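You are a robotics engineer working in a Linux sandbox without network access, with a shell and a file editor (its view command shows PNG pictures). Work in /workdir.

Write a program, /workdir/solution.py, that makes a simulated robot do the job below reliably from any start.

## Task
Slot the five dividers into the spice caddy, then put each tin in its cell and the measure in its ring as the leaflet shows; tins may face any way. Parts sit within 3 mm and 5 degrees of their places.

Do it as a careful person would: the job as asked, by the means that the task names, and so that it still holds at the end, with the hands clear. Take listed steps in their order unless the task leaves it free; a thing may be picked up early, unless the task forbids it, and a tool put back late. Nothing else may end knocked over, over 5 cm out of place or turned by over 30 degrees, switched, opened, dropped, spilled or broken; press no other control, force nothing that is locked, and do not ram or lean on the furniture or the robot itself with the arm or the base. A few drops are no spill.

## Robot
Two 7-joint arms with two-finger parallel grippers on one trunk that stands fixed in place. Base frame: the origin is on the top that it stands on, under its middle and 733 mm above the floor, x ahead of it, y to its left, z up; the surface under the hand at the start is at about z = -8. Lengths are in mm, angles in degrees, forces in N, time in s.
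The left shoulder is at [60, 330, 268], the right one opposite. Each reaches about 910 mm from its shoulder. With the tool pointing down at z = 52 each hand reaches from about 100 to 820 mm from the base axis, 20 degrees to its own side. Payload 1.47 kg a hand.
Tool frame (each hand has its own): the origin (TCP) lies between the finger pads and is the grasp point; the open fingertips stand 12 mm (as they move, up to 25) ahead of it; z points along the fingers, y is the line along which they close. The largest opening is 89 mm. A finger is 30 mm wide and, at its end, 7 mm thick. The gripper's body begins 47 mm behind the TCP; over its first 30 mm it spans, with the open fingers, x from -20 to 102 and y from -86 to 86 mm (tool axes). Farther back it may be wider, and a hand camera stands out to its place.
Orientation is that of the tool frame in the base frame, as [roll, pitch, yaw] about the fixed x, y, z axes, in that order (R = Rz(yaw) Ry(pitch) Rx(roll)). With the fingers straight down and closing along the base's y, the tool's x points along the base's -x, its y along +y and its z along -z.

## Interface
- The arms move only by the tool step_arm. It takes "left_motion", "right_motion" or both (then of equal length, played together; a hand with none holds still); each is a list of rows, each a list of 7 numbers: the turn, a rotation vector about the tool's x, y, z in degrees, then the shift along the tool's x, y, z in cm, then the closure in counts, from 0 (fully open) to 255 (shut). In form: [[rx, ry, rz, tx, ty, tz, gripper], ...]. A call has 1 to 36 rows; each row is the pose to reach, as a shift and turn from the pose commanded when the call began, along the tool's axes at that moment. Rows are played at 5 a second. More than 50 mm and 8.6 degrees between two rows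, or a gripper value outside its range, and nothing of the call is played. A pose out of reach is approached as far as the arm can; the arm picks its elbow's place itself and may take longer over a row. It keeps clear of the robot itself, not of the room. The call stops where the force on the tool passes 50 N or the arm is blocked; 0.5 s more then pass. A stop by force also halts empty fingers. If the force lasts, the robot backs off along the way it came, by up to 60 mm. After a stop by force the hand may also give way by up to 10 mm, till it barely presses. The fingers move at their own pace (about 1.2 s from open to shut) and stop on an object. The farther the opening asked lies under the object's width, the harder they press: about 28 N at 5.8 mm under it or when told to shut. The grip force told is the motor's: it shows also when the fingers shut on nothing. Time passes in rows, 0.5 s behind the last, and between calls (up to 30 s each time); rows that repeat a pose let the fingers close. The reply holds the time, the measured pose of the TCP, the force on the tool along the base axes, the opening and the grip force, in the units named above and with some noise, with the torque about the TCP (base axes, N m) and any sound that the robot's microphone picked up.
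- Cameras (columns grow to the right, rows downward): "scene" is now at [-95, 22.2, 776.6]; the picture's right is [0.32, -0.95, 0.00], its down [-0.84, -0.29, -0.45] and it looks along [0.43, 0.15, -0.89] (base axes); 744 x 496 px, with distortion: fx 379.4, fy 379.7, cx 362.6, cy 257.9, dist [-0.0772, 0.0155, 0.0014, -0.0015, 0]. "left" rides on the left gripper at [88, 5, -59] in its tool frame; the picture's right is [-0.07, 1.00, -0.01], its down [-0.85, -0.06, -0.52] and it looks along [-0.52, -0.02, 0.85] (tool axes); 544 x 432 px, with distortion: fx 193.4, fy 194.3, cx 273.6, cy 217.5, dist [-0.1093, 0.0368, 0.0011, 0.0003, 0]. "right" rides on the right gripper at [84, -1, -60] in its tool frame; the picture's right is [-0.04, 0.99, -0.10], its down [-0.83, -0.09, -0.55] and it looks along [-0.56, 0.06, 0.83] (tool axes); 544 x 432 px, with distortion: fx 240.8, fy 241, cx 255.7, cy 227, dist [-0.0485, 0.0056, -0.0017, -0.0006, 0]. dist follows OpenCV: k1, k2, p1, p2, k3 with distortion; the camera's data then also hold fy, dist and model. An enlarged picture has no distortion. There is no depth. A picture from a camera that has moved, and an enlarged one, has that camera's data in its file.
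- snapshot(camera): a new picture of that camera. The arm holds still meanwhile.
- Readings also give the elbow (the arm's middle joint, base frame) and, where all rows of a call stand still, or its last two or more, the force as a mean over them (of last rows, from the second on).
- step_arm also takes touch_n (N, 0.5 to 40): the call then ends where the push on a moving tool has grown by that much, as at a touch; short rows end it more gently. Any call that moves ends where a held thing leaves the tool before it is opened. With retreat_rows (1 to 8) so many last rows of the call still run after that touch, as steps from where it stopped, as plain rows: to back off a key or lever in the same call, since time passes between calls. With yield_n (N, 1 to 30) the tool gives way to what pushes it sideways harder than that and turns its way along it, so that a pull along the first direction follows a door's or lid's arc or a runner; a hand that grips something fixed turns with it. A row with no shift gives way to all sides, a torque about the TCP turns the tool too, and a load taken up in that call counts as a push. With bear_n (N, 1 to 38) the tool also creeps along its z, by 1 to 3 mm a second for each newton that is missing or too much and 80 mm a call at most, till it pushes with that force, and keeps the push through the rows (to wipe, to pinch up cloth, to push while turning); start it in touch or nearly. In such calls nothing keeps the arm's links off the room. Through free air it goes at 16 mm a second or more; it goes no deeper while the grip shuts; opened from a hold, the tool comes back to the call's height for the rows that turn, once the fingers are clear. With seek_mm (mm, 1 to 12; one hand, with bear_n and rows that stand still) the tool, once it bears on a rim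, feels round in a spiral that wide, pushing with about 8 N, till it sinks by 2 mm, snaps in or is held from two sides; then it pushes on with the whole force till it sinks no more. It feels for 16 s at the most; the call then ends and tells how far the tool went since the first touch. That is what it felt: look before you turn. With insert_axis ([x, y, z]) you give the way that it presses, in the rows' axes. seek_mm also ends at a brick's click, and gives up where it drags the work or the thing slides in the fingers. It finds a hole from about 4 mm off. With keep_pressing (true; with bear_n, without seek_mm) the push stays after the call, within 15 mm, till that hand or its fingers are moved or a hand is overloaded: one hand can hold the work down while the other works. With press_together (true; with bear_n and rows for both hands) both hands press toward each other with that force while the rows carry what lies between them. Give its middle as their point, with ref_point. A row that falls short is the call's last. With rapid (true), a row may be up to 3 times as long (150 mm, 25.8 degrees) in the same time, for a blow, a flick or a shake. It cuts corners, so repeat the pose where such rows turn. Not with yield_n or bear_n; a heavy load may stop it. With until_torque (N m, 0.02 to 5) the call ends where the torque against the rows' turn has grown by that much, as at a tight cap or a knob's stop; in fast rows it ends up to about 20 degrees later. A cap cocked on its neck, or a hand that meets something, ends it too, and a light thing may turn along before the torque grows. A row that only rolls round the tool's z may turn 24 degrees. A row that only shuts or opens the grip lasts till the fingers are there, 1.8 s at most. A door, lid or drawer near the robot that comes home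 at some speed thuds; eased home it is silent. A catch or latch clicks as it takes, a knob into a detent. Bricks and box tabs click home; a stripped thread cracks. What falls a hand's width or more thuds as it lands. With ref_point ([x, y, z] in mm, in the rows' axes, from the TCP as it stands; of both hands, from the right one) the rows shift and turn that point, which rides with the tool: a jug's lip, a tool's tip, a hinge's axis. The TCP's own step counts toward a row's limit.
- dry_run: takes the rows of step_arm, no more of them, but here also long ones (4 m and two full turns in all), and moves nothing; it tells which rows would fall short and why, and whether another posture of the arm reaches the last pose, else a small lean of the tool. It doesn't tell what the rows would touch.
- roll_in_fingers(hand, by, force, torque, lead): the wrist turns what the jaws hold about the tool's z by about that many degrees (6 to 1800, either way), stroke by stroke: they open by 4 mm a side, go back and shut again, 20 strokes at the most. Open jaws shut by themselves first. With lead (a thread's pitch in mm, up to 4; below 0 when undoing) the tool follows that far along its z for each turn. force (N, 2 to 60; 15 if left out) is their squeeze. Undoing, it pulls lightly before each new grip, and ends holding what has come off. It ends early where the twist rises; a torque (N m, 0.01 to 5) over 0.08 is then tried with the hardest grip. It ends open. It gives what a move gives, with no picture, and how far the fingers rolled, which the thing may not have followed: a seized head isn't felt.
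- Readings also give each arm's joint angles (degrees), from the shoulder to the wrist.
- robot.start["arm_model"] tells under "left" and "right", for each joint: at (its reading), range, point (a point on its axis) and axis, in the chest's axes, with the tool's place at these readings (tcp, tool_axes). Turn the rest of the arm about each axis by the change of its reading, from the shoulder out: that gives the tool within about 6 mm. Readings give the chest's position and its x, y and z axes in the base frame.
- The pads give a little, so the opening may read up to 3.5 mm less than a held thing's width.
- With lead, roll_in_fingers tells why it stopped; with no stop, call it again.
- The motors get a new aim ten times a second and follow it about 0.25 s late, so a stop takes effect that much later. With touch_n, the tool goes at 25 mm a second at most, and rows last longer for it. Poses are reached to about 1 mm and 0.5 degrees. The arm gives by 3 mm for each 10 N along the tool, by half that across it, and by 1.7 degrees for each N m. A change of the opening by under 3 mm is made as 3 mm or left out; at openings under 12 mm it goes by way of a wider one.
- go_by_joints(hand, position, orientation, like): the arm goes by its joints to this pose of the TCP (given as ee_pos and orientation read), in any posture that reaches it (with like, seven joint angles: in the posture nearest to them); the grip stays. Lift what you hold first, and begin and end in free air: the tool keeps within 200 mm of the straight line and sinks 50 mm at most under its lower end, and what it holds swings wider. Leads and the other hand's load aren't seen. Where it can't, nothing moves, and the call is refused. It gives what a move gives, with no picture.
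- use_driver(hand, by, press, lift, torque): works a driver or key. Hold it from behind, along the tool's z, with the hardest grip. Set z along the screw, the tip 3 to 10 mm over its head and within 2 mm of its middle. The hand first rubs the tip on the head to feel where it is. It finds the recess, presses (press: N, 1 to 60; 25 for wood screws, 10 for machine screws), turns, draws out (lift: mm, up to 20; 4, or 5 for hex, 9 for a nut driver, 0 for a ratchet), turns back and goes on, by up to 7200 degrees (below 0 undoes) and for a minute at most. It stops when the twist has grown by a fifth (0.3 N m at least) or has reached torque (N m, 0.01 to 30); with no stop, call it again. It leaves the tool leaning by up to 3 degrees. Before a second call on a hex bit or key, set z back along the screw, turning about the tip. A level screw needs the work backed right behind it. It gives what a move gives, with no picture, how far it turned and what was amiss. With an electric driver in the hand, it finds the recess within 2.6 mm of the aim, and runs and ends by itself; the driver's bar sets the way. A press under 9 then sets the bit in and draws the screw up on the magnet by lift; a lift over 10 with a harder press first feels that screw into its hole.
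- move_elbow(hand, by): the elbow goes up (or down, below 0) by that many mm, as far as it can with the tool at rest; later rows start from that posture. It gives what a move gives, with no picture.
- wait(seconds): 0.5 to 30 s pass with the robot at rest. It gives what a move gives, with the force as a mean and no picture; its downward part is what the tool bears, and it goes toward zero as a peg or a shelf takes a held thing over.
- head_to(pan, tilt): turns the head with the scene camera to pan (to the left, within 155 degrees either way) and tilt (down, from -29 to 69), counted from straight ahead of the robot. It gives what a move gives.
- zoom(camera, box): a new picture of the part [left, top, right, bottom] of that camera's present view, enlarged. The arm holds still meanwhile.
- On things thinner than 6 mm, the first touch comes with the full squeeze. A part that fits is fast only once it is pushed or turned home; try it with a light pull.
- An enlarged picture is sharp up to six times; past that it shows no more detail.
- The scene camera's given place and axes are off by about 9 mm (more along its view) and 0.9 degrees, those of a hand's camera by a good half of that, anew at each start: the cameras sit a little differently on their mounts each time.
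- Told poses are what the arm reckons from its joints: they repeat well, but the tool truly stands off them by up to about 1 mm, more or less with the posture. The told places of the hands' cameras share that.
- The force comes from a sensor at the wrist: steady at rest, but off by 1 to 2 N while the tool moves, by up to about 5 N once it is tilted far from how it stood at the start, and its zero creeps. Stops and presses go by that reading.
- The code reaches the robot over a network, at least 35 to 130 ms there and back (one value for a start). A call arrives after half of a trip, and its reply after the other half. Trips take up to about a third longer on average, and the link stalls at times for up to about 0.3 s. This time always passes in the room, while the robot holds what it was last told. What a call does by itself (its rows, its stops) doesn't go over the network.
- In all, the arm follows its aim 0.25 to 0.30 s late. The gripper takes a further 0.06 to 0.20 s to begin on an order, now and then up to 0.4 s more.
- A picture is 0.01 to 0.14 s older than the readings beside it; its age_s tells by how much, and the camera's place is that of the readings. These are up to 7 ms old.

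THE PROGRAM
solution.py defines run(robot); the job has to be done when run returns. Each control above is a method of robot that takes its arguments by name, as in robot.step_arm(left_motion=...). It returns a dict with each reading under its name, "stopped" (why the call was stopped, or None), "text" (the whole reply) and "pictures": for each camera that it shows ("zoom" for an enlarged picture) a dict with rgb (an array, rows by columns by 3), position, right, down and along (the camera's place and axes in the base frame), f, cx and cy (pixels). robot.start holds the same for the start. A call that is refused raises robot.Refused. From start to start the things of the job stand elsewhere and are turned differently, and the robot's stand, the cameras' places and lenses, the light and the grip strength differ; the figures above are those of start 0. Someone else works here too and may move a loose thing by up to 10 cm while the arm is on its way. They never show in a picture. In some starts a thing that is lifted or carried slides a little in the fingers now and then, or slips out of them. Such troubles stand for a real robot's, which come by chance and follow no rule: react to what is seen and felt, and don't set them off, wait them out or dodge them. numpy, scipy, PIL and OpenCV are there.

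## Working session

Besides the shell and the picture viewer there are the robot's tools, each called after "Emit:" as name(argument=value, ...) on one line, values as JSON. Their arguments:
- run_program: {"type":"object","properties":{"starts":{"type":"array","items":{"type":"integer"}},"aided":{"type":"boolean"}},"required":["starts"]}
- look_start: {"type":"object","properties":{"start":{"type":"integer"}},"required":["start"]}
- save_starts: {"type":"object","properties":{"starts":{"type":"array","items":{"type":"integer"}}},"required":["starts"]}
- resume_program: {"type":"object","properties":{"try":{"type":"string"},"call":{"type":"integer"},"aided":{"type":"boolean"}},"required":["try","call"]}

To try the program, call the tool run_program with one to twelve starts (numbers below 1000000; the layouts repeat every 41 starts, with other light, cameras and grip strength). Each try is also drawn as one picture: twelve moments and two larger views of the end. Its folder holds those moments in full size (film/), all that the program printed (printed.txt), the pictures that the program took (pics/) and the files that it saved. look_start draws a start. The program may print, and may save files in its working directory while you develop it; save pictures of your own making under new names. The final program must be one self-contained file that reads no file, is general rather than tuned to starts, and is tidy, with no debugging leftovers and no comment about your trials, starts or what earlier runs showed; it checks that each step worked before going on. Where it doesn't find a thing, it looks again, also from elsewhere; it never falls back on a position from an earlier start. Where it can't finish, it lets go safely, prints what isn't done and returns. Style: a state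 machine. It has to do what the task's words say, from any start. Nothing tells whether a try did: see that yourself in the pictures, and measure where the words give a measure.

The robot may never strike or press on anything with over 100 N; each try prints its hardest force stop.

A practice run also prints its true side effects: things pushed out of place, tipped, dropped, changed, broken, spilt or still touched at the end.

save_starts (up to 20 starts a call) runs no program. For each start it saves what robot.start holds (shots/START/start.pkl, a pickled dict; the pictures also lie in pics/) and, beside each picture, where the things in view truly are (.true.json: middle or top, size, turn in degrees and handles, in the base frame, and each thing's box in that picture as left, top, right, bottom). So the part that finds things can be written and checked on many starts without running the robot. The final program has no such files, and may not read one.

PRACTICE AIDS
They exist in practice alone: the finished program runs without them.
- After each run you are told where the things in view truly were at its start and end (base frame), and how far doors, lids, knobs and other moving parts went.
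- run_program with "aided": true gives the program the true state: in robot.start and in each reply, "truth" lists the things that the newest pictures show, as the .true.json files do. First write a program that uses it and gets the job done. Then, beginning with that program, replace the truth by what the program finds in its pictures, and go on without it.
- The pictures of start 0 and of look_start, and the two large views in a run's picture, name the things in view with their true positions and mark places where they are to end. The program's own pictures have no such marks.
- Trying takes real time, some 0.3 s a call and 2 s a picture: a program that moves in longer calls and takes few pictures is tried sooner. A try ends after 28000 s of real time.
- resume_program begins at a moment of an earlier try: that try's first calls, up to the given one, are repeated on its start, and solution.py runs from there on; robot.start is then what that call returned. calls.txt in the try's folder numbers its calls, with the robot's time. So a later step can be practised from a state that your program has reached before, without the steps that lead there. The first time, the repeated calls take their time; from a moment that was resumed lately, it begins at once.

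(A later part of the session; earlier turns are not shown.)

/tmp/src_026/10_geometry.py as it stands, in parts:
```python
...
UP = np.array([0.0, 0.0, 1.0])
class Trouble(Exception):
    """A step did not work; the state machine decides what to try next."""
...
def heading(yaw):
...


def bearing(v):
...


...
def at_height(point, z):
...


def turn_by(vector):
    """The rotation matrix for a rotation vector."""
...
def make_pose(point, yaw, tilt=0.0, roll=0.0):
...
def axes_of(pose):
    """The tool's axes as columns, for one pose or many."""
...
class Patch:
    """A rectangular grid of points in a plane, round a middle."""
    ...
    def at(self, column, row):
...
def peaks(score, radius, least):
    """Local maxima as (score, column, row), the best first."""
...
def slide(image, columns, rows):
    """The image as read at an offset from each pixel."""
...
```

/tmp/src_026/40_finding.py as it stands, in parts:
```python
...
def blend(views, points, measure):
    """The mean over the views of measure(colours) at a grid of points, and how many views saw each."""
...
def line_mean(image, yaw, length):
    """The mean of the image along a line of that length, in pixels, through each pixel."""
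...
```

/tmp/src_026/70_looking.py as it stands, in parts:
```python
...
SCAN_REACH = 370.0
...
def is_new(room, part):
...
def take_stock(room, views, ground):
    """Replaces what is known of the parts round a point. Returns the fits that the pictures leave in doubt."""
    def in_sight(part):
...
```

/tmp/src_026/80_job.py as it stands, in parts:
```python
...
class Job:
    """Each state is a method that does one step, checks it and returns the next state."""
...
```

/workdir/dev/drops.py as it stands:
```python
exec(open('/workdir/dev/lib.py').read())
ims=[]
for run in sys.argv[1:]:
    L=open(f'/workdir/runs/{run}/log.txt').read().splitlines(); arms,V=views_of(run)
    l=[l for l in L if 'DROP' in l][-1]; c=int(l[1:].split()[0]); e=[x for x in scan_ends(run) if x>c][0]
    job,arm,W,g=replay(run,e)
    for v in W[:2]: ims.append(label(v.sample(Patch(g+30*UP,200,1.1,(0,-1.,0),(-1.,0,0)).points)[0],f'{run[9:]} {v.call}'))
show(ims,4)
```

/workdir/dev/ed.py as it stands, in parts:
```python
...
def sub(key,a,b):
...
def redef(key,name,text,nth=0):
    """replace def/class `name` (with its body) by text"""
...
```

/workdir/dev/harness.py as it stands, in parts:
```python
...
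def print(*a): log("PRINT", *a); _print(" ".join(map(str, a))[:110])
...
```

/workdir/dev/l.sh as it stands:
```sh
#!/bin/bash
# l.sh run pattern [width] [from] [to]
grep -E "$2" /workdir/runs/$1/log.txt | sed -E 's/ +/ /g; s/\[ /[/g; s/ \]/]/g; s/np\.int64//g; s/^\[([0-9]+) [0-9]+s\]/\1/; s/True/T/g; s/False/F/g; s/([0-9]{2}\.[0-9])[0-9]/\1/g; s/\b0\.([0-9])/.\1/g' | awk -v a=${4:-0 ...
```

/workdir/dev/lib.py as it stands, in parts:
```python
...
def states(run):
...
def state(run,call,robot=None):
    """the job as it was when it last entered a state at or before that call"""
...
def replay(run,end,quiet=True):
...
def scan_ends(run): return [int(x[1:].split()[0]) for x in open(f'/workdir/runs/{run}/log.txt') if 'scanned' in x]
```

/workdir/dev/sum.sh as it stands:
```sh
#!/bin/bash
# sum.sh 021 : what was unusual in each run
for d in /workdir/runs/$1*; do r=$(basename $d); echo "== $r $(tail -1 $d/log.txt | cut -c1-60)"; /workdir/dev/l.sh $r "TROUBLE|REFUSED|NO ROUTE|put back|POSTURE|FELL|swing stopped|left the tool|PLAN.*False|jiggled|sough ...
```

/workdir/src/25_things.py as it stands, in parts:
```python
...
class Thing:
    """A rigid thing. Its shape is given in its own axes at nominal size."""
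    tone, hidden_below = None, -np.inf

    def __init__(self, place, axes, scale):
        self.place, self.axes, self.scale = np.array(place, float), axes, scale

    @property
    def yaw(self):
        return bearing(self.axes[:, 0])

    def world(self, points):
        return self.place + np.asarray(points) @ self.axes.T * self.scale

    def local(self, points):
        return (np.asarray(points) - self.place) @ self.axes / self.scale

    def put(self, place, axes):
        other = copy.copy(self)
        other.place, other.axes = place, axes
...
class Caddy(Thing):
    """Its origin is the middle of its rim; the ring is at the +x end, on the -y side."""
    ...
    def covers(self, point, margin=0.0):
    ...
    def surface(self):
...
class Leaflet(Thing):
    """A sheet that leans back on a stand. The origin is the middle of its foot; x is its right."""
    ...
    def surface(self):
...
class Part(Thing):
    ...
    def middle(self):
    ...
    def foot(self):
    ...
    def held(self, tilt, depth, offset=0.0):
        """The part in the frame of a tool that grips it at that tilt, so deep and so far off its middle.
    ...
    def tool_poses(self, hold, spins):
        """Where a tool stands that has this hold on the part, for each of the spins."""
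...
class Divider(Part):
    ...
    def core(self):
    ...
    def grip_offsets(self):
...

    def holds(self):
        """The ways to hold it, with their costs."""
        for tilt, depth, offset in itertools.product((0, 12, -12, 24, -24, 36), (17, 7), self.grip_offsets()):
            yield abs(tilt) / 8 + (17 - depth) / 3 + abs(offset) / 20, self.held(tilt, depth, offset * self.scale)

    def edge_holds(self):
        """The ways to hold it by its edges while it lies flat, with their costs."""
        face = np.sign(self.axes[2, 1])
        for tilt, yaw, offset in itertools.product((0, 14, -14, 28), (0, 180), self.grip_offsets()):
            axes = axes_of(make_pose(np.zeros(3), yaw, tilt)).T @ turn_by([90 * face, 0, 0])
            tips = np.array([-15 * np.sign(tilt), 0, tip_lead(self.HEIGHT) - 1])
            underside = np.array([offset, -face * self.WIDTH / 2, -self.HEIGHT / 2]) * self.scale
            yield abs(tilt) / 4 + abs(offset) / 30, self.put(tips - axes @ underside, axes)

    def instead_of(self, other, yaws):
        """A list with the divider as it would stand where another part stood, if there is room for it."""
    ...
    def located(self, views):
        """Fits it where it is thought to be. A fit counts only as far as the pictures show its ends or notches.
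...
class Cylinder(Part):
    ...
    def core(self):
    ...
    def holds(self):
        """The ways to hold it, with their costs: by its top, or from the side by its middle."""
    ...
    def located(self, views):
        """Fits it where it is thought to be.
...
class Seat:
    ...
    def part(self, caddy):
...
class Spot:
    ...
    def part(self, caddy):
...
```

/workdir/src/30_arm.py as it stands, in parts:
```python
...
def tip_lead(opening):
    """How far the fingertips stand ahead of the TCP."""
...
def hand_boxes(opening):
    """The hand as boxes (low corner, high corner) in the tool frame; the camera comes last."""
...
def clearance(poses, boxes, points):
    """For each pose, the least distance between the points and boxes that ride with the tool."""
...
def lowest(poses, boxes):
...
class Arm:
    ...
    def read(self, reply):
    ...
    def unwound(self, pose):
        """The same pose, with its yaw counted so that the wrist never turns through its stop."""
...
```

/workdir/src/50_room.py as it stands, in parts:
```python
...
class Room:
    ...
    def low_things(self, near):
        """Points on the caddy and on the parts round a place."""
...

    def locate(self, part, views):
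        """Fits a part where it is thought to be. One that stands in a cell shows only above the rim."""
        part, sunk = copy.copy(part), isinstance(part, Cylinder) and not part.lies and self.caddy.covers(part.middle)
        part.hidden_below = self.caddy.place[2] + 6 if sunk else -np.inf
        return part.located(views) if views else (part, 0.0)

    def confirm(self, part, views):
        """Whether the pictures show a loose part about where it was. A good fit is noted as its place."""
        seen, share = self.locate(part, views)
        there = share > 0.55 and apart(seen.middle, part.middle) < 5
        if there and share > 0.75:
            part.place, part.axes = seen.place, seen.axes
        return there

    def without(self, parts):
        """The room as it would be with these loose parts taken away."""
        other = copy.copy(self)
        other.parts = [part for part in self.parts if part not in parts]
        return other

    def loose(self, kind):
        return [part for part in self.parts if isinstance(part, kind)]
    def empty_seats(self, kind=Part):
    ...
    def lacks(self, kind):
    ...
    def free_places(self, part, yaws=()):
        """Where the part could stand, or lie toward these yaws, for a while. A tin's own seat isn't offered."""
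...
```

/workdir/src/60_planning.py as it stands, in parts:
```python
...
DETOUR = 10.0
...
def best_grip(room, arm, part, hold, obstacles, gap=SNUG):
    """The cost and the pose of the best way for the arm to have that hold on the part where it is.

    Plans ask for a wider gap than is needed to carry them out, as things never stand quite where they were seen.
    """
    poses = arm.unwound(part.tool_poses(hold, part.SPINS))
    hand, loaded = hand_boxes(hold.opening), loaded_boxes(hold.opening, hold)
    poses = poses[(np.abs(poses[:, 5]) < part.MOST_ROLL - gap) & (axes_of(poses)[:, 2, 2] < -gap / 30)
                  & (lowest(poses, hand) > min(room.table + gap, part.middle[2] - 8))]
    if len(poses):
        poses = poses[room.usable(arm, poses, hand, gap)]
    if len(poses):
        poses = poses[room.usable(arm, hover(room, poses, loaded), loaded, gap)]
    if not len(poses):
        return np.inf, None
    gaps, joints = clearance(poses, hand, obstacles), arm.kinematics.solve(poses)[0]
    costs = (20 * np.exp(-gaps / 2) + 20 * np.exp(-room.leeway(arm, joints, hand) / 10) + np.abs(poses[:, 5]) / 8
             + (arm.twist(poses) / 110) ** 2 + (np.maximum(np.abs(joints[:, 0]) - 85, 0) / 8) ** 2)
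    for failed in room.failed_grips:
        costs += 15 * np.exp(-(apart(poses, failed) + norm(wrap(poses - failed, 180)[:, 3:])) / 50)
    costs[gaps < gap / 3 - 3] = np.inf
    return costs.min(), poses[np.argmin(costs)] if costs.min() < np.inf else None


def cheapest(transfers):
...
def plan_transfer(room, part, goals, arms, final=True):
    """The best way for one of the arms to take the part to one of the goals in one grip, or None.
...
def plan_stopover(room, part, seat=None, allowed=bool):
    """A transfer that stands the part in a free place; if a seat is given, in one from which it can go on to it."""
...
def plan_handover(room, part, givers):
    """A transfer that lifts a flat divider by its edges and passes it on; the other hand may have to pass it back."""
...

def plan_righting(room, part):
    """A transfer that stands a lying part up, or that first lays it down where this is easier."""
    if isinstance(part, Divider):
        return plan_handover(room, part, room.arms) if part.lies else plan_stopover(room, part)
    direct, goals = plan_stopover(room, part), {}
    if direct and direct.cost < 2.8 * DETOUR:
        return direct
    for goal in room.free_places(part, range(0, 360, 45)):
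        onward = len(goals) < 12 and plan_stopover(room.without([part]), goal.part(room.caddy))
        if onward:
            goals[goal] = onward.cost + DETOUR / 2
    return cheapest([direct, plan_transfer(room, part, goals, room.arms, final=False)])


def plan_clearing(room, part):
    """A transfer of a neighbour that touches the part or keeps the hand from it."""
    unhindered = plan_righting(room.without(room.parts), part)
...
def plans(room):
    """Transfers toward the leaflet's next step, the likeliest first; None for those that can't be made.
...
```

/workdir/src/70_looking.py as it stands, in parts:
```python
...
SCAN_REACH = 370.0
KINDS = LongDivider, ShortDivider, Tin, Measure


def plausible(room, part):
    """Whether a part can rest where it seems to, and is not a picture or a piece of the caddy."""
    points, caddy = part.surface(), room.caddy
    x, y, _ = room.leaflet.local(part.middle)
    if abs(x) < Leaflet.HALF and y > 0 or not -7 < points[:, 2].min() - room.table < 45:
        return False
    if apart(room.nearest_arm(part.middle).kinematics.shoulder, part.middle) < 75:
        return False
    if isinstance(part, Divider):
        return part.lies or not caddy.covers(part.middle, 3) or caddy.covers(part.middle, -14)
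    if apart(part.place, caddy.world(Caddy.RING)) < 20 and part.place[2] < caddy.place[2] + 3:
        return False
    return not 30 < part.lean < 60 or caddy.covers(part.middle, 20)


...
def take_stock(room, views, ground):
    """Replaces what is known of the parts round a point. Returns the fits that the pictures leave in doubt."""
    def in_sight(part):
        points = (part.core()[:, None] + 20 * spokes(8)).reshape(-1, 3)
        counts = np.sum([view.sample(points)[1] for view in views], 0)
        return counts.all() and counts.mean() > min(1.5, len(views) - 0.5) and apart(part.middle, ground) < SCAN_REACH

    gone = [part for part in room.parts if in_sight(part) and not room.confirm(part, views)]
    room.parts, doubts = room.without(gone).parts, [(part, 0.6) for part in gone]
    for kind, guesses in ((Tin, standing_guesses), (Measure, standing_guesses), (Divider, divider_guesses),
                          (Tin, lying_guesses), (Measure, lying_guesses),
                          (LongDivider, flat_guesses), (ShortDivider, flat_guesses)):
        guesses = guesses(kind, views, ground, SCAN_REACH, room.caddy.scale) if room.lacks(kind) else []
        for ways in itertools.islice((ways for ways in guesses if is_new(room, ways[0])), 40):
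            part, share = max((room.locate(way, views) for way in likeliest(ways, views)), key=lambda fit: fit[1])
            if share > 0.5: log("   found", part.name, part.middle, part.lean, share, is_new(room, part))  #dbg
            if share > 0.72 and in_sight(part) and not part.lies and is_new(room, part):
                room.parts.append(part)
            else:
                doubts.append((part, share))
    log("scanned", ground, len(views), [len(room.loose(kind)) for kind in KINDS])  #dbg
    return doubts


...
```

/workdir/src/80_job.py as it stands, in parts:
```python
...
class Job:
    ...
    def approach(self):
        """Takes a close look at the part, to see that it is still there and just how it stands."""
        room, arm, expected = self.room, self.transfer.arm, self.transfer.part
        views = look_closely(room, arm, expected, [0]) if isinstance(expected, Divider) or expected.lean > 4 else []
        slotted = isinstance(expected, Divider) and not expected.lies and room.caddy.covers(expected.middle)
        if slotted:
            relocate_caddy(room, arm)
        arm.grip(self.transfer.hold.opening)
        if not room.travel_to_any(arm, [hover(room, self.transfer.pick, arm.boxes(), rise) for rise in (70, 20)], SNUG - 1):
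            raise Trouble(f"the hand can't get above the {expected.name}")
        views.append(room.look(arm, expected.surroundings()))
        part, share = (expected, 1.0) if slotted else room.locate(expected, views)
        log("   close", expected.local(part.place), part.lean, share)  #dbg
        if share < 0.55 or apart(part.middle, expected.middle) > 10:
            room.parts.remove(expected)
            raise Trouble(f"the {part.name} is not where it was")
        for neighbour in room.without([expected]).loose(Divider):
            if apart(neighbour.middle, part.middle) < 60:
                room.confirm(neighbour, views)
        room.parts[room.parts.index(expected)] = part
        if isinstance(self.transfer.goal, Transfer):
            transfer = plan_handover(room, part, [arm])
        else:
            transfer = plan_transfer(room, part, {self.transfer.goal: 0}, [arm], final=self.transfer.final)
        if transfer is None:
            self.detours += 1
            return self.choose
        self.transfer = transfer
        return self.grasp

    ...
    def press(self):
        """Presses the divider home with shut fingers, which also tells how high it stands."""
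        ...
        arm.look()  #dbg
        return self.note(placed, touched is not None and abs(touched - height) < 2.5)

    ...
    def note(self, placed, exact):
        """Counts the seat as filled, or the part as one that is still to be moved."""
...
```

```bash
cd /workdir && cat >> dev/lib.py <<'EOF'
def up(run,upto):
    job=state(run,upto)
    if not hasattr(job.room,'lifted'): job.room.lifted=[state(run,n).transfer.part for n,name,_ in states(run) if name=='grasp' and n<upto]
    return job
def sh(t): print(t and (round(float(t.cost),1),t.arm.side,t.part.name,t.pick,t.place,type(t.goal).__name__,t.hold.place))
EOF
cat > /tmp/t.py <<'EOF'
exec(open('/workdir/dev/lib.py').read())
room=up('026_start25',215).room; part=room.loose(LongDivider)[0]; arm=room.arms[1]
obs=room.without([part]).low_things(part.place)
for c,h in part.edge_holds():
    if abs(h.place[0])>100 and c<5:
        poses=arm.unwound(part.tool_poses(h,part.SPINS)); print(h.place,poses,clearance(poses,hand_boxes(h.opening),obs),best_grip(room,arm,part,h,obs)[0])
room=up('025_start17',1293).room; part=room.parts[0]; obs=room.without([part]).low_things(part.place)
print(part.axes[:,2],room.caddy.place,room.table)
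for arm in room.arms:
  for c,h in list(part.holds())[-8:]:
    print(arm.side,c,h.axes[:,2],best_grip(room,arm,part,h,obs),best_grip(room,arm,part,h,obs[:1]*9)[0])
EOF
python3 /tmp/t.py | sed 's/np.float64//g'
```

```text
[-108.25   13.53   20.92] [[ 409.16 -447.2  -146.64 -195.06   -0.13  -20.11]
 [ 622.05 -489.59 -185.42  -15.06    0.13 -159.89]] [-1.64  5.47] inf
[108.25  13.53  20.92] [[ 618.22 -503.46 -146.14 -195.06   -0.13  -20.11]
 [ 412.99 -433.33 -185.92  -15.06    0.13 -159.89]] [ 5.46 -1.67] inf
[108.25 -13.53  20.92] [[ 409.16 -447.2  -146.64  -15.06    0.13   20.11]
 [ 622.05 -489.59 -185.42 -195.06   -0.13  159.89]] [-1.64  5.47] inf
[-108.25  -13.53   20.92] [[ 618.22 -503.46 -146.14  -15.06    0.13   20.11]
 [ 412.99 -433.33 -185.92 -195.06   -0.13  159.89]] [ 5.46 -1.67] inf
[-0.54  0.84 -0.03] [ 547.1   -41.15 -143.21] -179.5374907269795
left 0.0 [ 1.  0. -0.] (inf, None) inf
left 1.875 [ 0.97 -0.    0.26] (inf, None) inf
left 1.875 [ 0.97  0.   -0.26] (inf, None) inf
left 3.75 [ 0.87 -0.    0.5 ] (inf, None) inf
left 0.0 [-1.  0. -0.] ((0.7229959977572865), array([ 691.08,   20.74, -147.16,  -57.42,    1.92,    0.01])) 0.44854402413734806
left 1.875 [-0.97  0.   -0.26] (inf, None) inf
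left 1.875 [-0.97 -0.    0.26] (inf, None) inf
left 3.75 [-0.87  0.   -0.5 ] (inf, None) inf
right 0.0 [ 1.  0. -0.] (inf, None) inf
right 1.875 [ 0.97 -0.    0.26] (inf, None) inf
right 1.875 [ 0.97  0.   -0.26] (inf, None) inf
right 3.75 [ 0.87 -0.    0.5 ] (inf, None) inf
right 0.0 [-1.  0. -0.] (inf, None) inf
right 1.875 [-0.97  0.   -0.26] (inf, None) inf
right 1.875 [-0.97 -0.    0.26] (inf, None) inf
right 3.75 [-0.87  0.   -0.5 ] (inf, None) inf
```

```bash
cd /workdir && cat > /tmp/e.py <<'EOF'
exec(open('/workdir/dev/ed.py').read())
redef('25','edge_holds','''
    def edge_holds(self):
        """The ways to hold it by its edges, just as it lies, with their costs."""
        for tilt, turn, offset in itertools.product((0, 14, -14, 28), (0, 180), self.grip_offsets()):
            axes = axes_of(make_pose(np.zeros(3), self.yaw + turn, tilt))
            section = self.world([(offset, y * self.WIDTH, z * self.HEIGHT) for y in (0.5, -0.5) for z in (0, -1)])
            tips = np.array([-15 * np.sign(tilt), 0, tip_lead(self.HEIGHT) - 1])
            tcp = at_height(section.mean(0), section[:, 2].min()) - axes @ tips
            yield abs(tilt) / 4 + abs(offset) / 30, self.put((self.place - tcp) @ axes, axes.T @ self.axes)
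''')
redef('60','plan_righting','''
def plan_righting(room, part):
    """A transfer that stands a lying part up, or that first lays it down where this is easier."""
    def by_way_of(goal):
        first = plan_transfer(room, part, {goal: DETOUR / 2}, room.arms, final=False)
        onward = first and plan_stopover(room.without([part]), goal.part(room.caddy))
        return onward and first._replace(cost=first.cost + onward.cost)

    if isinstance(part, Divider) and part.lies:
        return plan_handover(room, part, room.arms)
    direct = plan_stopover(room, part)
    if not part.lies or direct and direct.cost < 2.8 * DETOUR:
        return direct
    relays = filter(None, map(by_way_of, room.free_places(part, range(0, 360, 45))))
    return cheapest([direct, *itertools.islice(relays, 8)])
''')
EOF
python3 /tmp/e.py; cat > /tmp/t.py <<'EOF'
exec(open('/workdir/dev/lib.py').read())
for run,n in (('026_start25',183),('026_start25',215),('025_start17',1293)):
    room=up(run,n).room; t=time.time(); print(run)
    for p in itertools.islice(plans(room),3): sh(p); print(round(time.time()-t))
EOF
python3 /tmp/t.py
```

```text
026_start25
(0.8, 'right', 'long divider', array([ 495.16, -530.5 , -138.75,  -15.09,    0.05,   -0.  ]), array([ 546.3 , -111.92, -133.83,   -5.67,    0.  ,   -0.  ]), 'Seat', array([0. , 0. , 7.6]))
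0
(0.8, 'right', 'long divider', array([ 495.16, -530.5 , -138.75,  -15.09,    0.05,   -0.  ]), array([ 540.57, -169.63, -133.83,   -5.67,    0.  ,   -0.  ]), 'Seat', array([0. , 0. , 7.6]))
0
(5.9, 'right', 'long divider', array([ 620.13, -496.53, -149.34,  -15.06,   -0.  ,   -0.  ]), array([500.  ,   0.  ,  31.84,  60.  , -25.  ,  20.  ]), 'Transfer', array([-108.26,  -12.71,   12.04]))
7
026_start25
None
0
(5.9, 'right', 'long divider', array([ 620.13, -496.53, -149.34,  -15.06,   -0.  ,   -0.  ]), array([500.  ,   0.  ,  31.83,  60.  , -25.  ,  20.  ]), 'Transfer', array([-108.26,  -12.71,   12.04]))
4
None
8
025_start17
None
155
None
155
None
181
```

```bash
cd /workdir && cat > /tmp/t.py <<'EOF'
exec(open('/workdir/dev/lib.py').read())
room=up('025_start17',1293).room; part=room.parts[0]
G=room.free_places(part,range(0,360,45)); print(len(G),len(room.free_places(part)))
for g in G[:24:3]:
    p=g.part(room.caddy); first=plan_transfer(room,part,{g:0},room.arms); r2=room.without([part]); obs=r2.low_things(p.place)
    print(p.middle,bearing(p.axes[:,2]).round(),first and round(first.cost))
ends=[g.part(room.caddy) for g in room.free_places(part)]
for c,h in list(part.holds())[-8:]:
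    for e in (ends[3],ends[-1]):
        poses=e.tool_poses(h,e.SPINS); hand=hand_boxes(h.opening)
        print(h.axes[:,2],poses[0],(lowest(poses,hand)[0]-room.table).round(1),[round(float(best_grip(room,a,e,h,room.without([part]).low_things(e.place))[0]),1) for a in room.arms])
for c,h in list(part.holds())[:-8]:
    print(h.axes[:,2],[round(float(best_grip(room,a,p,h,r2.low_things(p.place))[0]),1) for a in room.arms],[round(float(best_grip(room,a,ends[3],h,r2.low_things(ends[3].place))[0]),1) for a in room.arms])
EOF
python3 /tmp/t.py
```

```text
208 27
[ 692.56   18.42 -166.58] 0.0 None
[ 692.56   18.42 -166.58] 135.0 None
[ 692.56   18.42 -166.58] -90.0 None
[ 739.53 -264.05 -161.84] 45.0 None
[ 739.53 -264.05 -161.84] 180.0 None
[ 739.53 -264.05 -161.84] -45.0 None
[ 794.59  237.6  -166.55] 90.0 None
[ 794.59  237.6  -166.55] -135.0 None
[ 1.  0. -0.] [ 543.26  312.27 -154.95    0.     90.     -0.  ] -25.4 [inf, inf]
[ 1.  0. -0.] [ 594.36   86.63 -148.74   94.6    90.     -0.  ] -19.2 [inf, inf]
[ 0.97 -0.    0.26] [ 543.91  312.27 -159.83  180.     75.    180.  ] -91.1 [inf, inf]
[ 0.97 -0.    0.26] [ 594.31   87.27 -153.62  -85.4    75.    180.  ] -84.8 [inf, inf]
[ 0.97  0.   -0.26] [ 543.91  312.27 -150.07    0.     75.     -0.  ] -1.7 [inf, inf]
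[ 0.97  0.   -0.26] [ 594.31   87.27 -143.86   94.6    75.     -0.  ] 4.5 [inf, inf]
[ 0.87 -0.    0.5 ] [ 545.79  312.27 -164.38  180.     60.    180.  ] -153.8 [inf, inf]
[ 0.87 -0.    0.5 ] [ 594.16   89.15 -158.17  -85.4    60.    180.  ] -147.6 [inf, inf]
[-1.  0. -0.] [ 580.99  312.27 -154.95    0.    -90.     -0.  ] -81.4 [inf, inf]
[-1.  0. -0.] [ 591.33  124.23 -148.74   94.6   -90.     -0.  ] -75.2 [inf, inf]
[-0.97  0.   -0.26] [ 580.35  312.27 -150.07    0.    -75.     -0.  ] -60.0 [inf, inf]
[-0.97  0.   -0.26] [ 591.38  123.59 -143.86   94.6   -75.     -0.  ] -53.8 [inf, inf]
[-0.97 -0.    0.26] [ 580.35  312.27 -159.83  180.    -75.    180.  ] -112.4 [inf, inf]
[-0.97 -0.    0.26] [ 591.38  123.59 -153.62  -85.4   -75.    180.  ] -106.2 [inf, inf]
[-0.87  0.   -0.5 ] [ 578.46  312.27 -145.52    0.    -60.     -0.  ] -32.8 [inf, inf]
[-0.87  0.   -0.5 ] [ 591.53  121.71 -139.31   94.6   -60.     -0.  ] -26.6 [inf, inf]
[ 0.  0. -1.] [inf, inf] [0.4, inf]
[ 0.21  0.   -0.98] [inf, inf] [0.4, inf]
[-0.21  0.   -0.98] [inf, inf] [0.4, inf]
[ 0.41  0.   -0.91] [inf, inf] [0.4, inf]
[-0.41  0.   -0.91] [inf, inf] [0.4, inf]
[ 0.59  0.   -0.81] [inf, inf] [0.4, 0.8]
[-0.59  0.   -0.81] [inf, inf] [0.4, inf]
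[ 0.72  0.   -0.69] [inf, inf] [0.4, 0.8]
[-0.72  0.   -0.69] [inf, inf] [0.4, 3.2]
[ 0.83  0.   -0.56] [inf, inf] [inf, 1.2]
[ 0.91  0.   -0.41] [inf, inf] [inf, inf]
```

```bash
cd /workdir && cat > /tmp/e.py <<'EOF'
exec(open('/workdir/dev/ed.py').read())
redef('25','holds','''
    def holds(self):
        """The ways to hold it, with their costs: by its top, or from the side by its middle."""
        for tilt in (0, 12, -12, 24, -24, 36, -36, 46, -46, 56, 66):
            yield abs(tilt) / 8, self.held(tilt, self.GRIP_DEPTH, self.off_the_ground(tilt))
        for side, tilt in itertools.product((90, -90) if self.lies else (), (0, 15, -15, 30)):
            yield abs(tilt) / 8, self.held(side + tilt, self.HEIGHT / 2 + 6, self.off_the_ground(side + tilt))

    def off_the_ground(self, tilt):
        """The offset of a grip that keeps the fingers' corners clear of what it lies on."""
        overhang = np.abs(heading(tilt)) @ [15, 6, 0] - (self.WIDTH / 2 - 5)
        return -np.sign(tilt) * max(overhang, 0) if self.lies else 0.0
''',1)
sub('60','part.middle[2] - 8','part.middle[2] - 11')
EOF
python3 /tmp/e.py; cat > /tmp/t.py <<'EOF'
exec(open('/workdir/dev/lib.py').read())
room=up('025_start17',1293).room; part=room.parts[0]
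for c,h in part.holds():
    poses=part.tool_poses(h,part.SPINS); p=poses[np.argmin(np.abs(poses[:,5]))]; print(p[3:],round(lowest(p,hand_boxes(h.opening)[:1])-part.foot[2],1),end='; ')
t=time.time()
for p in itertools.islice(plans(room),2): sh(p); print(round(time.time()-t))
EOF
python3 /tmp/t.py; cat dev/simlie.py
```

```text
[-147.42   -0.01   91.92] -11.8; [122.52 -79.92  -0.06] 4.8; [-57.48  79.92   0.06] 4.8; [122.56 -67.92  -0.03] 4.7; [-57.44  67.92   0.03] 4.7; [122.57 -55.92  -0.02] 4.7; [-57.43  55.92   0.02] 4.7; [122.57 -45.92  -0.01] 4.6; [-57.43  45.92   0.01] 4.6; [122.57 -35.92  -0.01] 4.6; [122.57 -25.92  -0.01] 4.6; [122.58  -1.92  -0.01] 7.9; [122.58  13.08  -0.01] 5.8; [122.58 -16.92  -0.01] 4.9; [122.58  28.08  -0.01] 5.7; [-57.42   1.92   0.01] 7.9; [-57.42  16.92   0.01] 4.9; [-57.42 -13.08   0.01] 5.8; [-57.43  31.92   0.01] 5.0; (25.1, 'left', 'measure', array([ 688.45,   24.85, -147.29,  -57.42,   16.92,    0.01]), array([ 787.59,  237.6 , -147.66,    0.  ,   15.  ,    0.  ]), 'Spot', array([-16.6 ,   0.  ,  15.12]))
30
None
57
exec(open('/workdir/dev/lib.py').read())
log=lambda *a:0
def play(room,until):
    out=[]
    while until in room.empty_seats() and len(out)<14:
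        t=next(filter(None,plans(room)),None)
        if t is None: out.append('NONE'); break
        room.working=t.arm; room.parts.remove(t.part); room.footings+=room.footing(t.part); p=t.goal.part(room.caddy)
        if t.final: t.goal.filled=True
        else: q=t.part.put(p.place,p.axes); q.colour=q.true if q.lean<45 else None; room.parts.append(q)
        if not t.final: out.append(f"{t.arm.side[0]}{'L' if t.part.lean>45 else 'n'}{t.pick[4]:.0f}>{t.place[4]:.0f}{'S' if isinstance(t.goal,Spot) else 'C'}/{t.cost:.0f}")
        if not any(p.lean>45 for p in room.parts): break
    return out
rng=np.random.default_rng(int(sys.argv[1]))
for run in sys.argv[2:]:
    N=[s[0] for s in states(run) if s[1]=='choose']
    for rep in range(5):
        room=state(run,N[0]).room
        for a in room.arms: a.unreached=np.zeros((0,6))
        room.footings=[]; done=rng.integers(0,10)
        for p in room.parts: p.true=p.colour
        for seat in room.seats[:5+done]:
            p=room.parts_for(seat)[0]; room.parts.remove(p); room.footings+=room.footing(p); seat.filled=True
        seat=room.empty_seats()[0]; tin=room.parts_for(seat)[0]; room.parts.remove(tin); room.footings+=room.footing(tin)
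        foot=tin.world(-UP*tin.HEIGHT)
        for k in range(300):
            ax=turn_by(UP*rng.uniform(0,360))@turn_by([0,90,0]); q=tin.put(foot+rng.uniform(0,70)*heading(rng.uniform(0,360))+UP*22*tin.scale+ax[:,2]*28*tin.scale,ax)
            if not room.in_the_way(q): break
        q.colour=None; room.parts.append(q); t0=time.time()
        print(run,done,q.middle[:2].round(),round(wrap(bearing(ax[:,2])-room.nearest_arm(q.middle).outward(q.middle))),*play(room,seat),f'{time.time()-t0:.0f}s',flush=True)
```

```bash
cd /workdir && cat dev/drop.py; dev/sum.sh 025 110 5; python3 dev/drops.py $(ls runs | grep ^025)
```

```text
_carry, _choose, _places = Job.carry, Job.choose, places_to_search
PATIENCE = 4
def places_to_search(room): return itertools.islice(_places(room), 2)
def carry(self):
    t, room = self.transfer, self.room
    n = len(room.empty_seats())
    if not t.part.lies and getattr(self, "just", None) != n and n in (17, 14, 12, 10, 8, 6, 4, 2, 1):
        self.just = n; arm = t.arm
        rng = np.random.default_rng(int(abs(t.pick[0]) * 100)); phase = rng.choice(4)
        over = hover(room, t.place, arm.boxes())
        if phase == 0: arm.move(shifted(t.pick, rng.uniform(25, 80) * UP))
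        elif phase == 1: room.travel(arm, over)
        else: room.travel(arm, shifted(arm.aim + (arm.unwound(over) - arm.aim) * rng.uniform(0.3, 0.95), 20 * UP))
        log("DROP", phase, t.part.name, arm.pose)
        arm.grip(t.hold.opening + 2); arm.grip(0)
        raise Trouble("dropped for practice")
    return _carry(self)
Job.carry = carry
== 025_start11 [726 1714s] real 2290.89 cpu 710.73
43 REFUSED go_by_joints it found no way there; nothing moved
43 NO ROUTE [215.2 161.2 299.4 165.0 5. 0.] [133.1 150.1 284.4 149.8 5. 0.]
197 TROUBLE dropped for practice
331 TROUBLE dropped for practice
431 TROUBLE no part can be brought to the place of short divider 1
== 025_start17 [1337 2126s] real 4211.58 cpu 1751.16
199 TROUBLE dropped for practice
366 TROUBLE dropped for practice
387 PLAN short divider spot right 4.34 F [700.6 -366.2 -143.4 16.6 1.29 9.18] [400. 0. 30.3 120. 0. -20.]
475 TROUBLE dropped for practice
560 SOUND heard thud
== 025_start18 [528 1425s] real 2100.5 cpu 736.43
196 TROUBLE dropped for practice
206 POSTURE [-7.8 2. 11.9 133.8 -.7 39.3 1.] [4.13 1.81 0. 133.8 -.07 39.3 .59]
278 TROUBLE no part can be brought to the place of long divider 1
365 TROUBLE no part can be brought to the place of long divider 1
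446 TROUBLE no part can be brought to the place of long divider 1
== 025_start32 [461 828s] real 1102.45 cpu 235.01
101 POSTURE [-78.6 -1.2 -15.1 136.8 28.2 56.6 -127.7] [-93.7 -1.27 -.01 136.7 28.4 56.7 -127.7]
199 TROUBLE dropped for practice
224 POSTURE [-35. -1.4 -25.1 105.9 -.6 70.5 .9] [-60.3 -1.23 0. 105.8 -.04 70.3 .42]
335 TROUBLE no part can be brought to the place of long divider 2
396 stopped left stopped in row 3 (left hand): the held thing left the tool; the commanded pose is now the mea
== 025_start5 [259 404s] real 479.32 cpu 79.51
94 POSTURE [-60.3 -3.1 -16.8 119.9 39.2 86.7 -125.6] [-77.4 -2.86 -.04 119.6 39.7 87.2 -126.1]
195 TROUBLE dropped for practice
216 TROUBLE no part can be brought to the place of long divider 2
230 TROUBLE no part can be brought to the place of long divider 2
244 TROUBLE no part can be brought to the place of long divider 2
```

View /tmp/m.png

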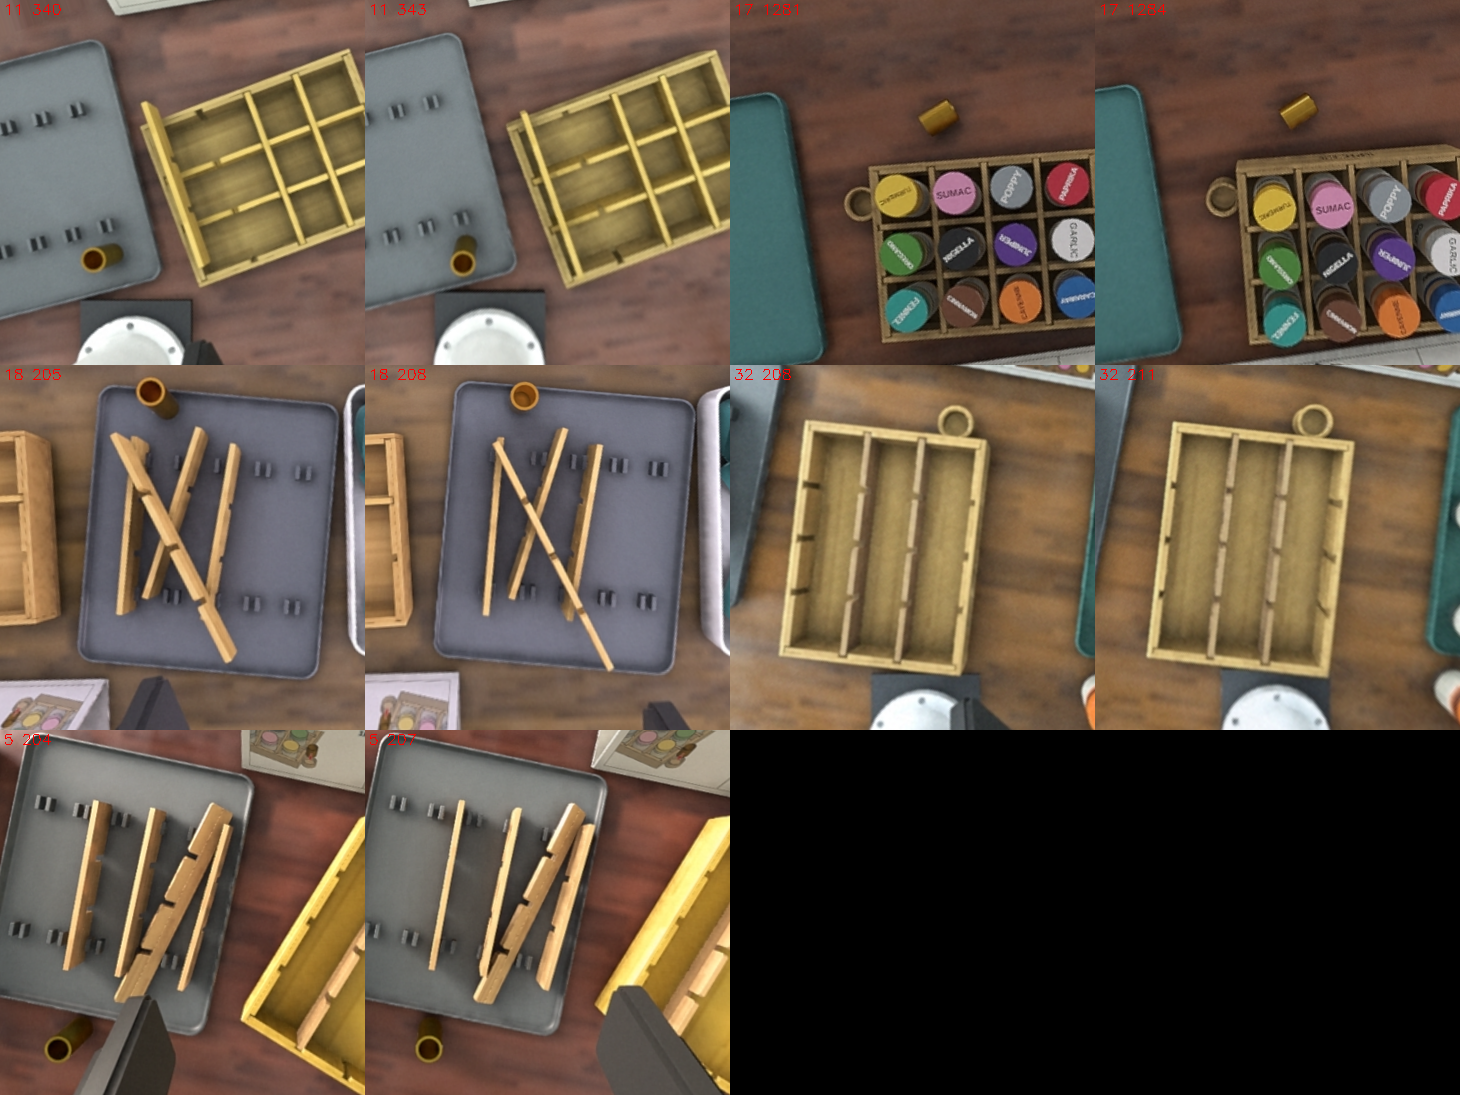

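```bash
cd /workdir && cat > /tmp/e.py <<'EOF'
exec(open('/workdir/dev/ed.py').read())
sub('25','''    @property
    def tone(self):
        return None if self.lies else warm_lightness

''','')
redef('50','locate','''
    def locate(self, part, views):
        """Fits a part where it is thought to be.

        A divider is lighter than the tray on which it stands. A cylinder in a cell shows only above the rim.
        """
        part, inside = copy.copy(part), not part.lies and self.caddy.covers(part.middle)
        if isinstance(part, Divider):
            part.tone = None if inside or part.lies or part.foot[2] > self.table + 15 else warm_lightness
        else:
            part.hidden_below = self.caddy.place[2] + 6 if inside else -np.inf
        return part.located(views) if views else (part, 0.0)

    def slotted(self, part):
        """A loose divider as the slots in which it stands align it, or None if it stands in none."""
        for seat in self.empty_seats(type(part)) if isinstance(part, Divider) and not part.lies else []:
            seated = seat.part(self.caddy)
            if np.abs(seated.local(part.core())[:, 1]).max() < 5 and part.foot[2] < self.caddy.place[2] - 5:
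                return seated.put(at_height(seated.place, part.place[2]), seated.axes)
        return None
''')
redef('40','divider_guesses','''
def upright_guesses(family, views, ground, half, scale):
    """Dividers on edge under the wooden ridges in sight, the clearest first."""
    patch = Patch(ground + family.HEIGHT * scale * UP, half, 2)
    wood = blend(views, patch.points, woodiness)[0]
    yaws, kinds = np.arange(0.0, 180.0, 1.5), (LongDivider, ShortDivider)
    best, choice = np.zeros(wood.shape, np.float32), np.zeros((*wood.shape, 2), int)
    for i, yaw in enumerate(yaws):
        beside = np.maximum(*(slide(wood, *(s * 5.5 * heading(yaw + 90)[:2])) for s in (1, -1)))
        ridge = np.clip(5 * (wood - beside) / (wood + beside + 0.6), -0.2, 1) + np.minimum(wood, 2) / 5 - 0.6
        for j, kind in enumerate(kinds):
            score = line_mean(ridge, yaw, kind.HALF * scale) * kind.HALF / 100
            choice[score > best] = i, j
            best = np.maximum(best, score)
    found = [(patch.at(column, row), *choice[row, column]) for _, column, row in peaks(best, 5, 0.25)]
    return [[kinds[j](place, turn_by(UP * yaws[i]), scale)] for place, i, j in found]
''')
sub('70','''    for kind, guesses in ((Tin, standing_guesses), (Measure, standing_guesses), (Divider, divider_guesses),
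                          (Tin, lying_guesses), (Measure, lying_guesses),
                          (LongDivider, flat_guesses), (ShortDivider, flat_guesses)):
        guesses = guesses(kind, views, ground, SCAN_REACH, room.caddy.scale) if room.lacks(kind) else []
''','''    for kind, guess, rise in SEARCHES:
        guesses = guess(kind, views, ground + rise * UP, SCAN_REACH, room.caddy.scale) if room.lacks(kind) else []
''')
sub('70','''KINDS = LongDivider, ShortDivider, Tin, Measure
''','''KINDS = LongDivider, ShortDivider, Tin, Measure
SEARCHES = ((Tin, standing_guesses, 0), (Measure, standing_guesses, 0), (Divider, upright_guesses, 3),
            (Tin, lying_guesses, 0), (Measure, lying_guesses, 0),
            (Divider, upright_guesses, Caddy.HEIGHT - Caddy.DEPTH), (Divider, upright_guesses, Caddy.HEIGHT - 3),
            (LongDivider, flat_guesses, 0), (ShortDivider, flat_guesses, 0))
''')
sub('70','''        return part.lies or not caddy.covers(part.middle, 3) or caddy.covers(part.middle, -14)
''','''        in_wall = caddy.covers(part.middle, 3) and not caddy.covers(part.middle, -14)
        return part.lies or not in_wall or part.foot[2] > caddy.place[2] - 6
''')
sub('70','''    points, caddy = part.surface(), room.caddy
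    x, y, _ = room.leaflet.local(part.middle)
    if abs(x) < Leaflet.HALF and y > 0 or not -7 < points[:, 2].min() - room.table < 45:''','''    caddy, (x, y, _) = room.caddy, room.leaflet.local(part.middle)
    if abs(x) < Leaflet.HALF and y > 0 or not -7 < part.foot[2] - room.table < 45:''')
sub('80','''        slotted = isinstance(expected, Divider) and not expected.lies and room.caddy.covers(expected.middle)
        if slotted:
''','''        if room.slotted(expected):
''')
sub('80','''(expected, 1.0) if slotted else''','''(room.slotted(expected), 1.0) if room.slotted(expected) else''')
sub('80','''        return self.note(placed, touched is not None and abs(touched - height) < 2.5)''',
'''        if touched is None:
            raise Trouble(f"the {placed.name} is not to be felt in its place")
        return self.note(placed.put(placed.place + (touched - height) * UP, placed.axes), abs(touched - height) < 2.5)''')
EOF
python3 /tmp/e.py; cat > /tmp/t.py <<'EOF'
exec(open('/workdir/dev/lib.py').read())
for run,after in (('025_start11',331),('025_start18',196),('025_start32',199),('025_start5',195)):
    e=[e for e in scan_ends(run) if e>after][0]; print(run,e)
    job,arm,V,g=replay(run,e,False); t=time.time(); d=take_stock(job.room,V,g); print(round(time.time()-t))
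EOF
python3 /tmp/t.py | awk '!s[$0]++' | cut -c1-110
```

```text
025_start11 346
   found long divider [320.47 172.55  15.89] 0.3 0.77 False
   found long divider [267.1  155.54  15.73] 0.57 0.74 False
   found short divider [314.51 108.6    9.52] 0.22 0.7 True
   found short divider [294.77 164.56  16.06] 0.01 0.8 False
   found short divider [274.49 264.97  42.41] 0.08 0.95 True
scanned [278.3  265.8   -5.66] 3 [0, 1, 12, 1]
4
025_start18 211
   found short divider [ 541.19  -98.32 -155.81] 0.65 0.7 False
   found long divider [ 539.25  -61.35 -156.13] 0.63 0.76 False
   found short divider [ 531.33 -359.7  -160.12] 0.06 0.89 False
   found short divider [ 510.41 -410.39 -160.14] 0.15 0.86 False
   found long divider [ 493.84 -370.3  -131.59] 0.04 0.97 True
   found short divider [ 516.36 -211.79 -144.8 ] 0.02 0.61 False
scanned [ 493.7 -370.1 -179.9] 3 [1, 3, 12, 1]
5
025_start32 214
   found long divider [283.9  335.91  20.25] 0.11 0.84 True
   found long divider [298.26 393.57  20.45] 0.07 0.86 False
scanned [294.2  334.4   -2.02] 3 [1, 3, 12, 1]
3
025_start5 210
   found long divider [394.87 287.71  21.23] 0.32 0.92 False
   found long divider [401.61 283.58  21.32] 0.02 0.89 False
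   found short divider [467.5  591.35  16.79] 0.19 0.9 False
   found short divider [459.77 531.6   17.15] 0.04 0.74 False
   found short divider [443.15 457.4   16.66] 0.14 0.97 False
   found long divider [446.07 500.84  18.22] 0.09 0.51 True
   found short divider [441.05 455.76  53.27] 0.24 0.65 True
   found short divider [455.54 519.07  46.59] 0.23 0.52 True
   found long divider [394.86 296.36  42.74] 0.4 0.75 True
scanned [437.2  480.6   -1.62] 3 [1, 3, 12, 1]
```

```bash
cd /workdir && cat > /tmp/e.py <<'EOF'
exec(open('/workdir/dev/ed.py').read())
redef('50','locate','''
    def locate(self, part, views):
        """Fits a part where it is thought to be.

        A cylinder in a cell shows only above the rim. A divider stands out against its tray, but
        elsewhere it is easily mistaken, so that its fit counts for less.
        """
        part, trust = copy.copy(part), 1.0
        if isinstance(part, Divider):
            part.tone, trust = (None, 0.88) if self.astray(part) else (warm_lightness, 1.0)
        else:
            part.hidden_below = self.caddy.place[2] + 6 if self.caddy.covers(part.middle) and not part.lies else -np.inf
        part, share = part.located(views) if views else (part, 0.0)
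        return part, trust * share

    def astray(self, part):
        """Whether a part has fallen over, or is a divider that stands on other wood."""
        raised = self.caddy.covers(part.middle) or part.foot[2] > self.table + 15
        return part.lies or isinstance(part, Divider) and raised
''')
sub('70','if share > 0.72 and in_sight(part) and not part.lies and is_new(room, part):','if share > 0.72 and in_sight(part) and not room.astray(part) and is_new(room, part):')
EOF
python3 /tmp/e.py; cat > /tmp/t.py <<'EOF'
exec(open('/workdir/dev/lib.py').read())
for run,after in (('025_start11',331),('025_start18',196),('025_start32',199),('025_start5',195),('026_start25',162),('026_start25',60),('026_start26',60)):
    e=[e for e in scan_ends(run) if e>after][0]; print(run,e)
    job,arm,V,g=replay(run,e); t=time.time(); d=take_stock(job.room,V,g); print(round(time.time()-t),[(p.name[:2],p.middle.round(),round(p.lean),round(s,2)) for p,s in sorted(d,key=lambda f:-f[1]) if s>.45 and job.room.lacks(type(p)) and is_new(job.room,p)][:5])
room=up('025_start5',216).room; t=time.time()
for p in itertools.islice(plans(room),3): sh(p); print(round(time.time()-t))
EOF
python3 /tmp/t.py | sed 's/np.float64//g; s/array//g'
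```

```text
025_start11 346
scanned [278.3  265.8   -5.66] 3 [0, 0, 12, 1]
23 [('sh', ([274., 265.,  42.]), 0, (0.84)), ('sh', ([315., 109.,  10.]), 0, (0.61))]
025_start18 211
scanned [ 493.7 -370.1 -179.9] 3 [0, 3, 12, 1]
25 [('lo', ([ 494., -370., -132.]), 0, (0.86))]
025_start32 214
scanned [294.2  334.4   -2.02] 3 [0, 3, 12, 1]
20 [('lo', ([284., 336.,  20.]), 0, (0.74)), ('lo', ([284., 336.,  20.]), 0, (0.73)), ('lo', ([307., 455.,  47.]), 0, (0.5)), ('lo', ([287., 457.,  48.]), 0, (0.47)), ('lo', ([325., 453.,  47.]), 0, (0.46))]
025_start5 210
scanned [437.2  480.6   -1.62] 3 [0, 3, 12, 1]
20 [('lo', ([443., 495.,  12.]), 57, (0.84)), ('lo', ([332., 187.,  26.]), 114, (0.67)), ('lo', ([395., 296.,  43.]), 0, (0.66)), ('lo', ([446., 501.,  18.]), 0, (0.51)), ('lo', ([446., 501.,  18.]), 0, (0.5))]
026_start25 177
scanned [ 506.   -488.5  -178.16] 3 [1, 3, 12, 1]
17 [('lo', ([ 516., -468., -167.]), 75, (0.82)), ('lo', ([ 516., -468., -167.]), 75, (0.82)), ('lo', ([ 516., -468., -167.]), 75, (0.82)), ('lo', ([ 496., -524., -137.]), 0, (0.64)), ('lo', ([ 513., -476., -163.]), 0, (0.49))]
026_start25 99
scanned [ 587.35  196.33 -177.43] 3 [0, 0, 12, 0]
38 []
026_start26 99
scanned [435.33 365.66  -6.11] 3 [2, 3, 0, 1]
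11 []
None
0
(19.4, 'left', 'long divider', ([442.94, 494.25,  25.91, -26.32,   0.  ,  -0.  ]), ([500.  ,   0.  , 208.38,  60.  , -25.  ,   0.  ]), 'Transfer', ([ -0.01, -11.65,   5.9 ]))
4
(11.5, 'left', 'short divider', ([443.09, 457.4 ,  38.14, -15.79,   0.15,   0.01]), ([486.64, 661.97,  38.62, -11.75,  -0.17,  -0.  ]), 'Spot', ([0.  , 0.  , 7.61]))
8
```

```bash
cd /workdir && cat > dev/only_dividers.py <<'EOF'

_choose2 = Job.choose
def choose(self):
    left = self.room.empty_seats(Divider)
    for arm in self.room.arms: arm.drift = np.array([0, [0, 2.0, -2.0, 3.0, -1.6, 1.6][len(left)], 0])
    return _choose2(self) if left else self.finish
Job.choose = choose
EOF
python3 dev/build.py dev/only_dividers.py 026_start25:215
```

```text
resume at 215 identify 106652
2420 lines
```

Emit:
resume_program(try="026_start25", call=215)

```text
start 25: the program ran to its end; ended at 344 s after 0 calls; force stops 1, the hardest at 50 N; side effects: none; picture: runs/027_start25/film.png
truly, at the start (base frame, mm): bamboo spice caddy middle [562.0, -143.0, -159.0], turned -6.0 degrees; long caddy divider middle [495.0, -531.0, -160.0], turned -15.0 degrees; long caddy divider middle [506.0, -489.0, -160.0], turned -15.0 degrees; short caddy divider middle [518.0, -447.0, -160.0], turned -15.0 degrees; short caddy divider middle [529.0, -405.0, -160.0], turned -15.0 degrees; short caddy divider middle [540.0, -363.0, -160.0], turned -15.0 degrees; caraway tin middle [568.0, 110.0, -146.0], turned -124.0 degrees; cayenne tin middle [646.0, 258.0, -146.0], turned 139.0 degrees; cinnamon tin middle [440.0, 110.0, -146.0], turned -3.0 degrees; fennel tin middle [444.0, 300.0, -146.0], turned -26.0 degrees; garlic tin middle [644.0, 85.0, -146.0], turned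 -97.0 degrees; juniper tin middle [449.0, 183.0, -146.0], turned 57.0 degrees; nigella tin middle [782.0, 304.0, -150.0], turned -148.0 degrees; oregano tin middle [509.0, 110.0, -146.0], turned 155.0 degrees; paprika tin middle [762.0, 162.0, -150.0], turned 24.0 degrees; poppy tin middle [574.0, 269.0, -146.0], turned 172.0 degrees
truly, at the end (base frame, mm): bamboo spice caddy middle [562.0, -143.0, -159.0], turned -6.0 degrees; long caddy divider middle [547.0, -112.0, -154.0], turned -6.0 degrees; long caddy divider middle [516.0, -468.0, -166.0], turned -15.0 degrees; short caddy divider middle [517.0, -447.0, -160.0], turned -15.0 degrees; short caddy divider middle [529.0, -405.0, -160.0], turned -15.0 degrees; short caddy divider middle [540.0, -363.0, -160.0], turned -15.0 degrees; caraway tin middle [568.0, 110.0, -146.0], turned -124.0 degrees; cayenne tin middle [646.0, 258.0, -146.0], turned 139.0 degrees; cinnamon tin middle [440.0, 110.0, -146.0], turned -3.0 degrees; fennel tin middle [444.0, 300.0, -146.0], turned -26.0 degrees; garlic tin middle [644.0, 85.0, -146.0], turned -97.0 degrees; juniper tin middle [449.0, 183.0, -146.0], turned 57.0 degrees; nigella tin middle [782.0, 304.0, -150.0], turned -148.0 degrees; oregano tin middle [509.0, 110.0, -146.0], turned 155.0 degrees; paprika tin middle [762.0, 162.0, -150.0], turned 24.0 degrees; poppy tin middle [574.0, 269.0, -146.0], turned 172.0 degrees
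CRASH ~~~~~~~~~~~~^^^^^^
  File "solution.py", line 1456, in free_places
    goals = [Spot(placed) for other in filter(self.rests_level, [part] + self.lifted[::-1])
                                                                         ^^^^^^^^^^^
AttributeError: 'Room' object has no attribute 'lifted'
```

```bash
cd /workdir && echo 'Room.lifted = []' > /tmp/x.py && python3 dev/build.py dev/only_dividers.py /tmp/x.py 026_start25:215
```

```text
resume at 215 identify 106652
2421 lines
```

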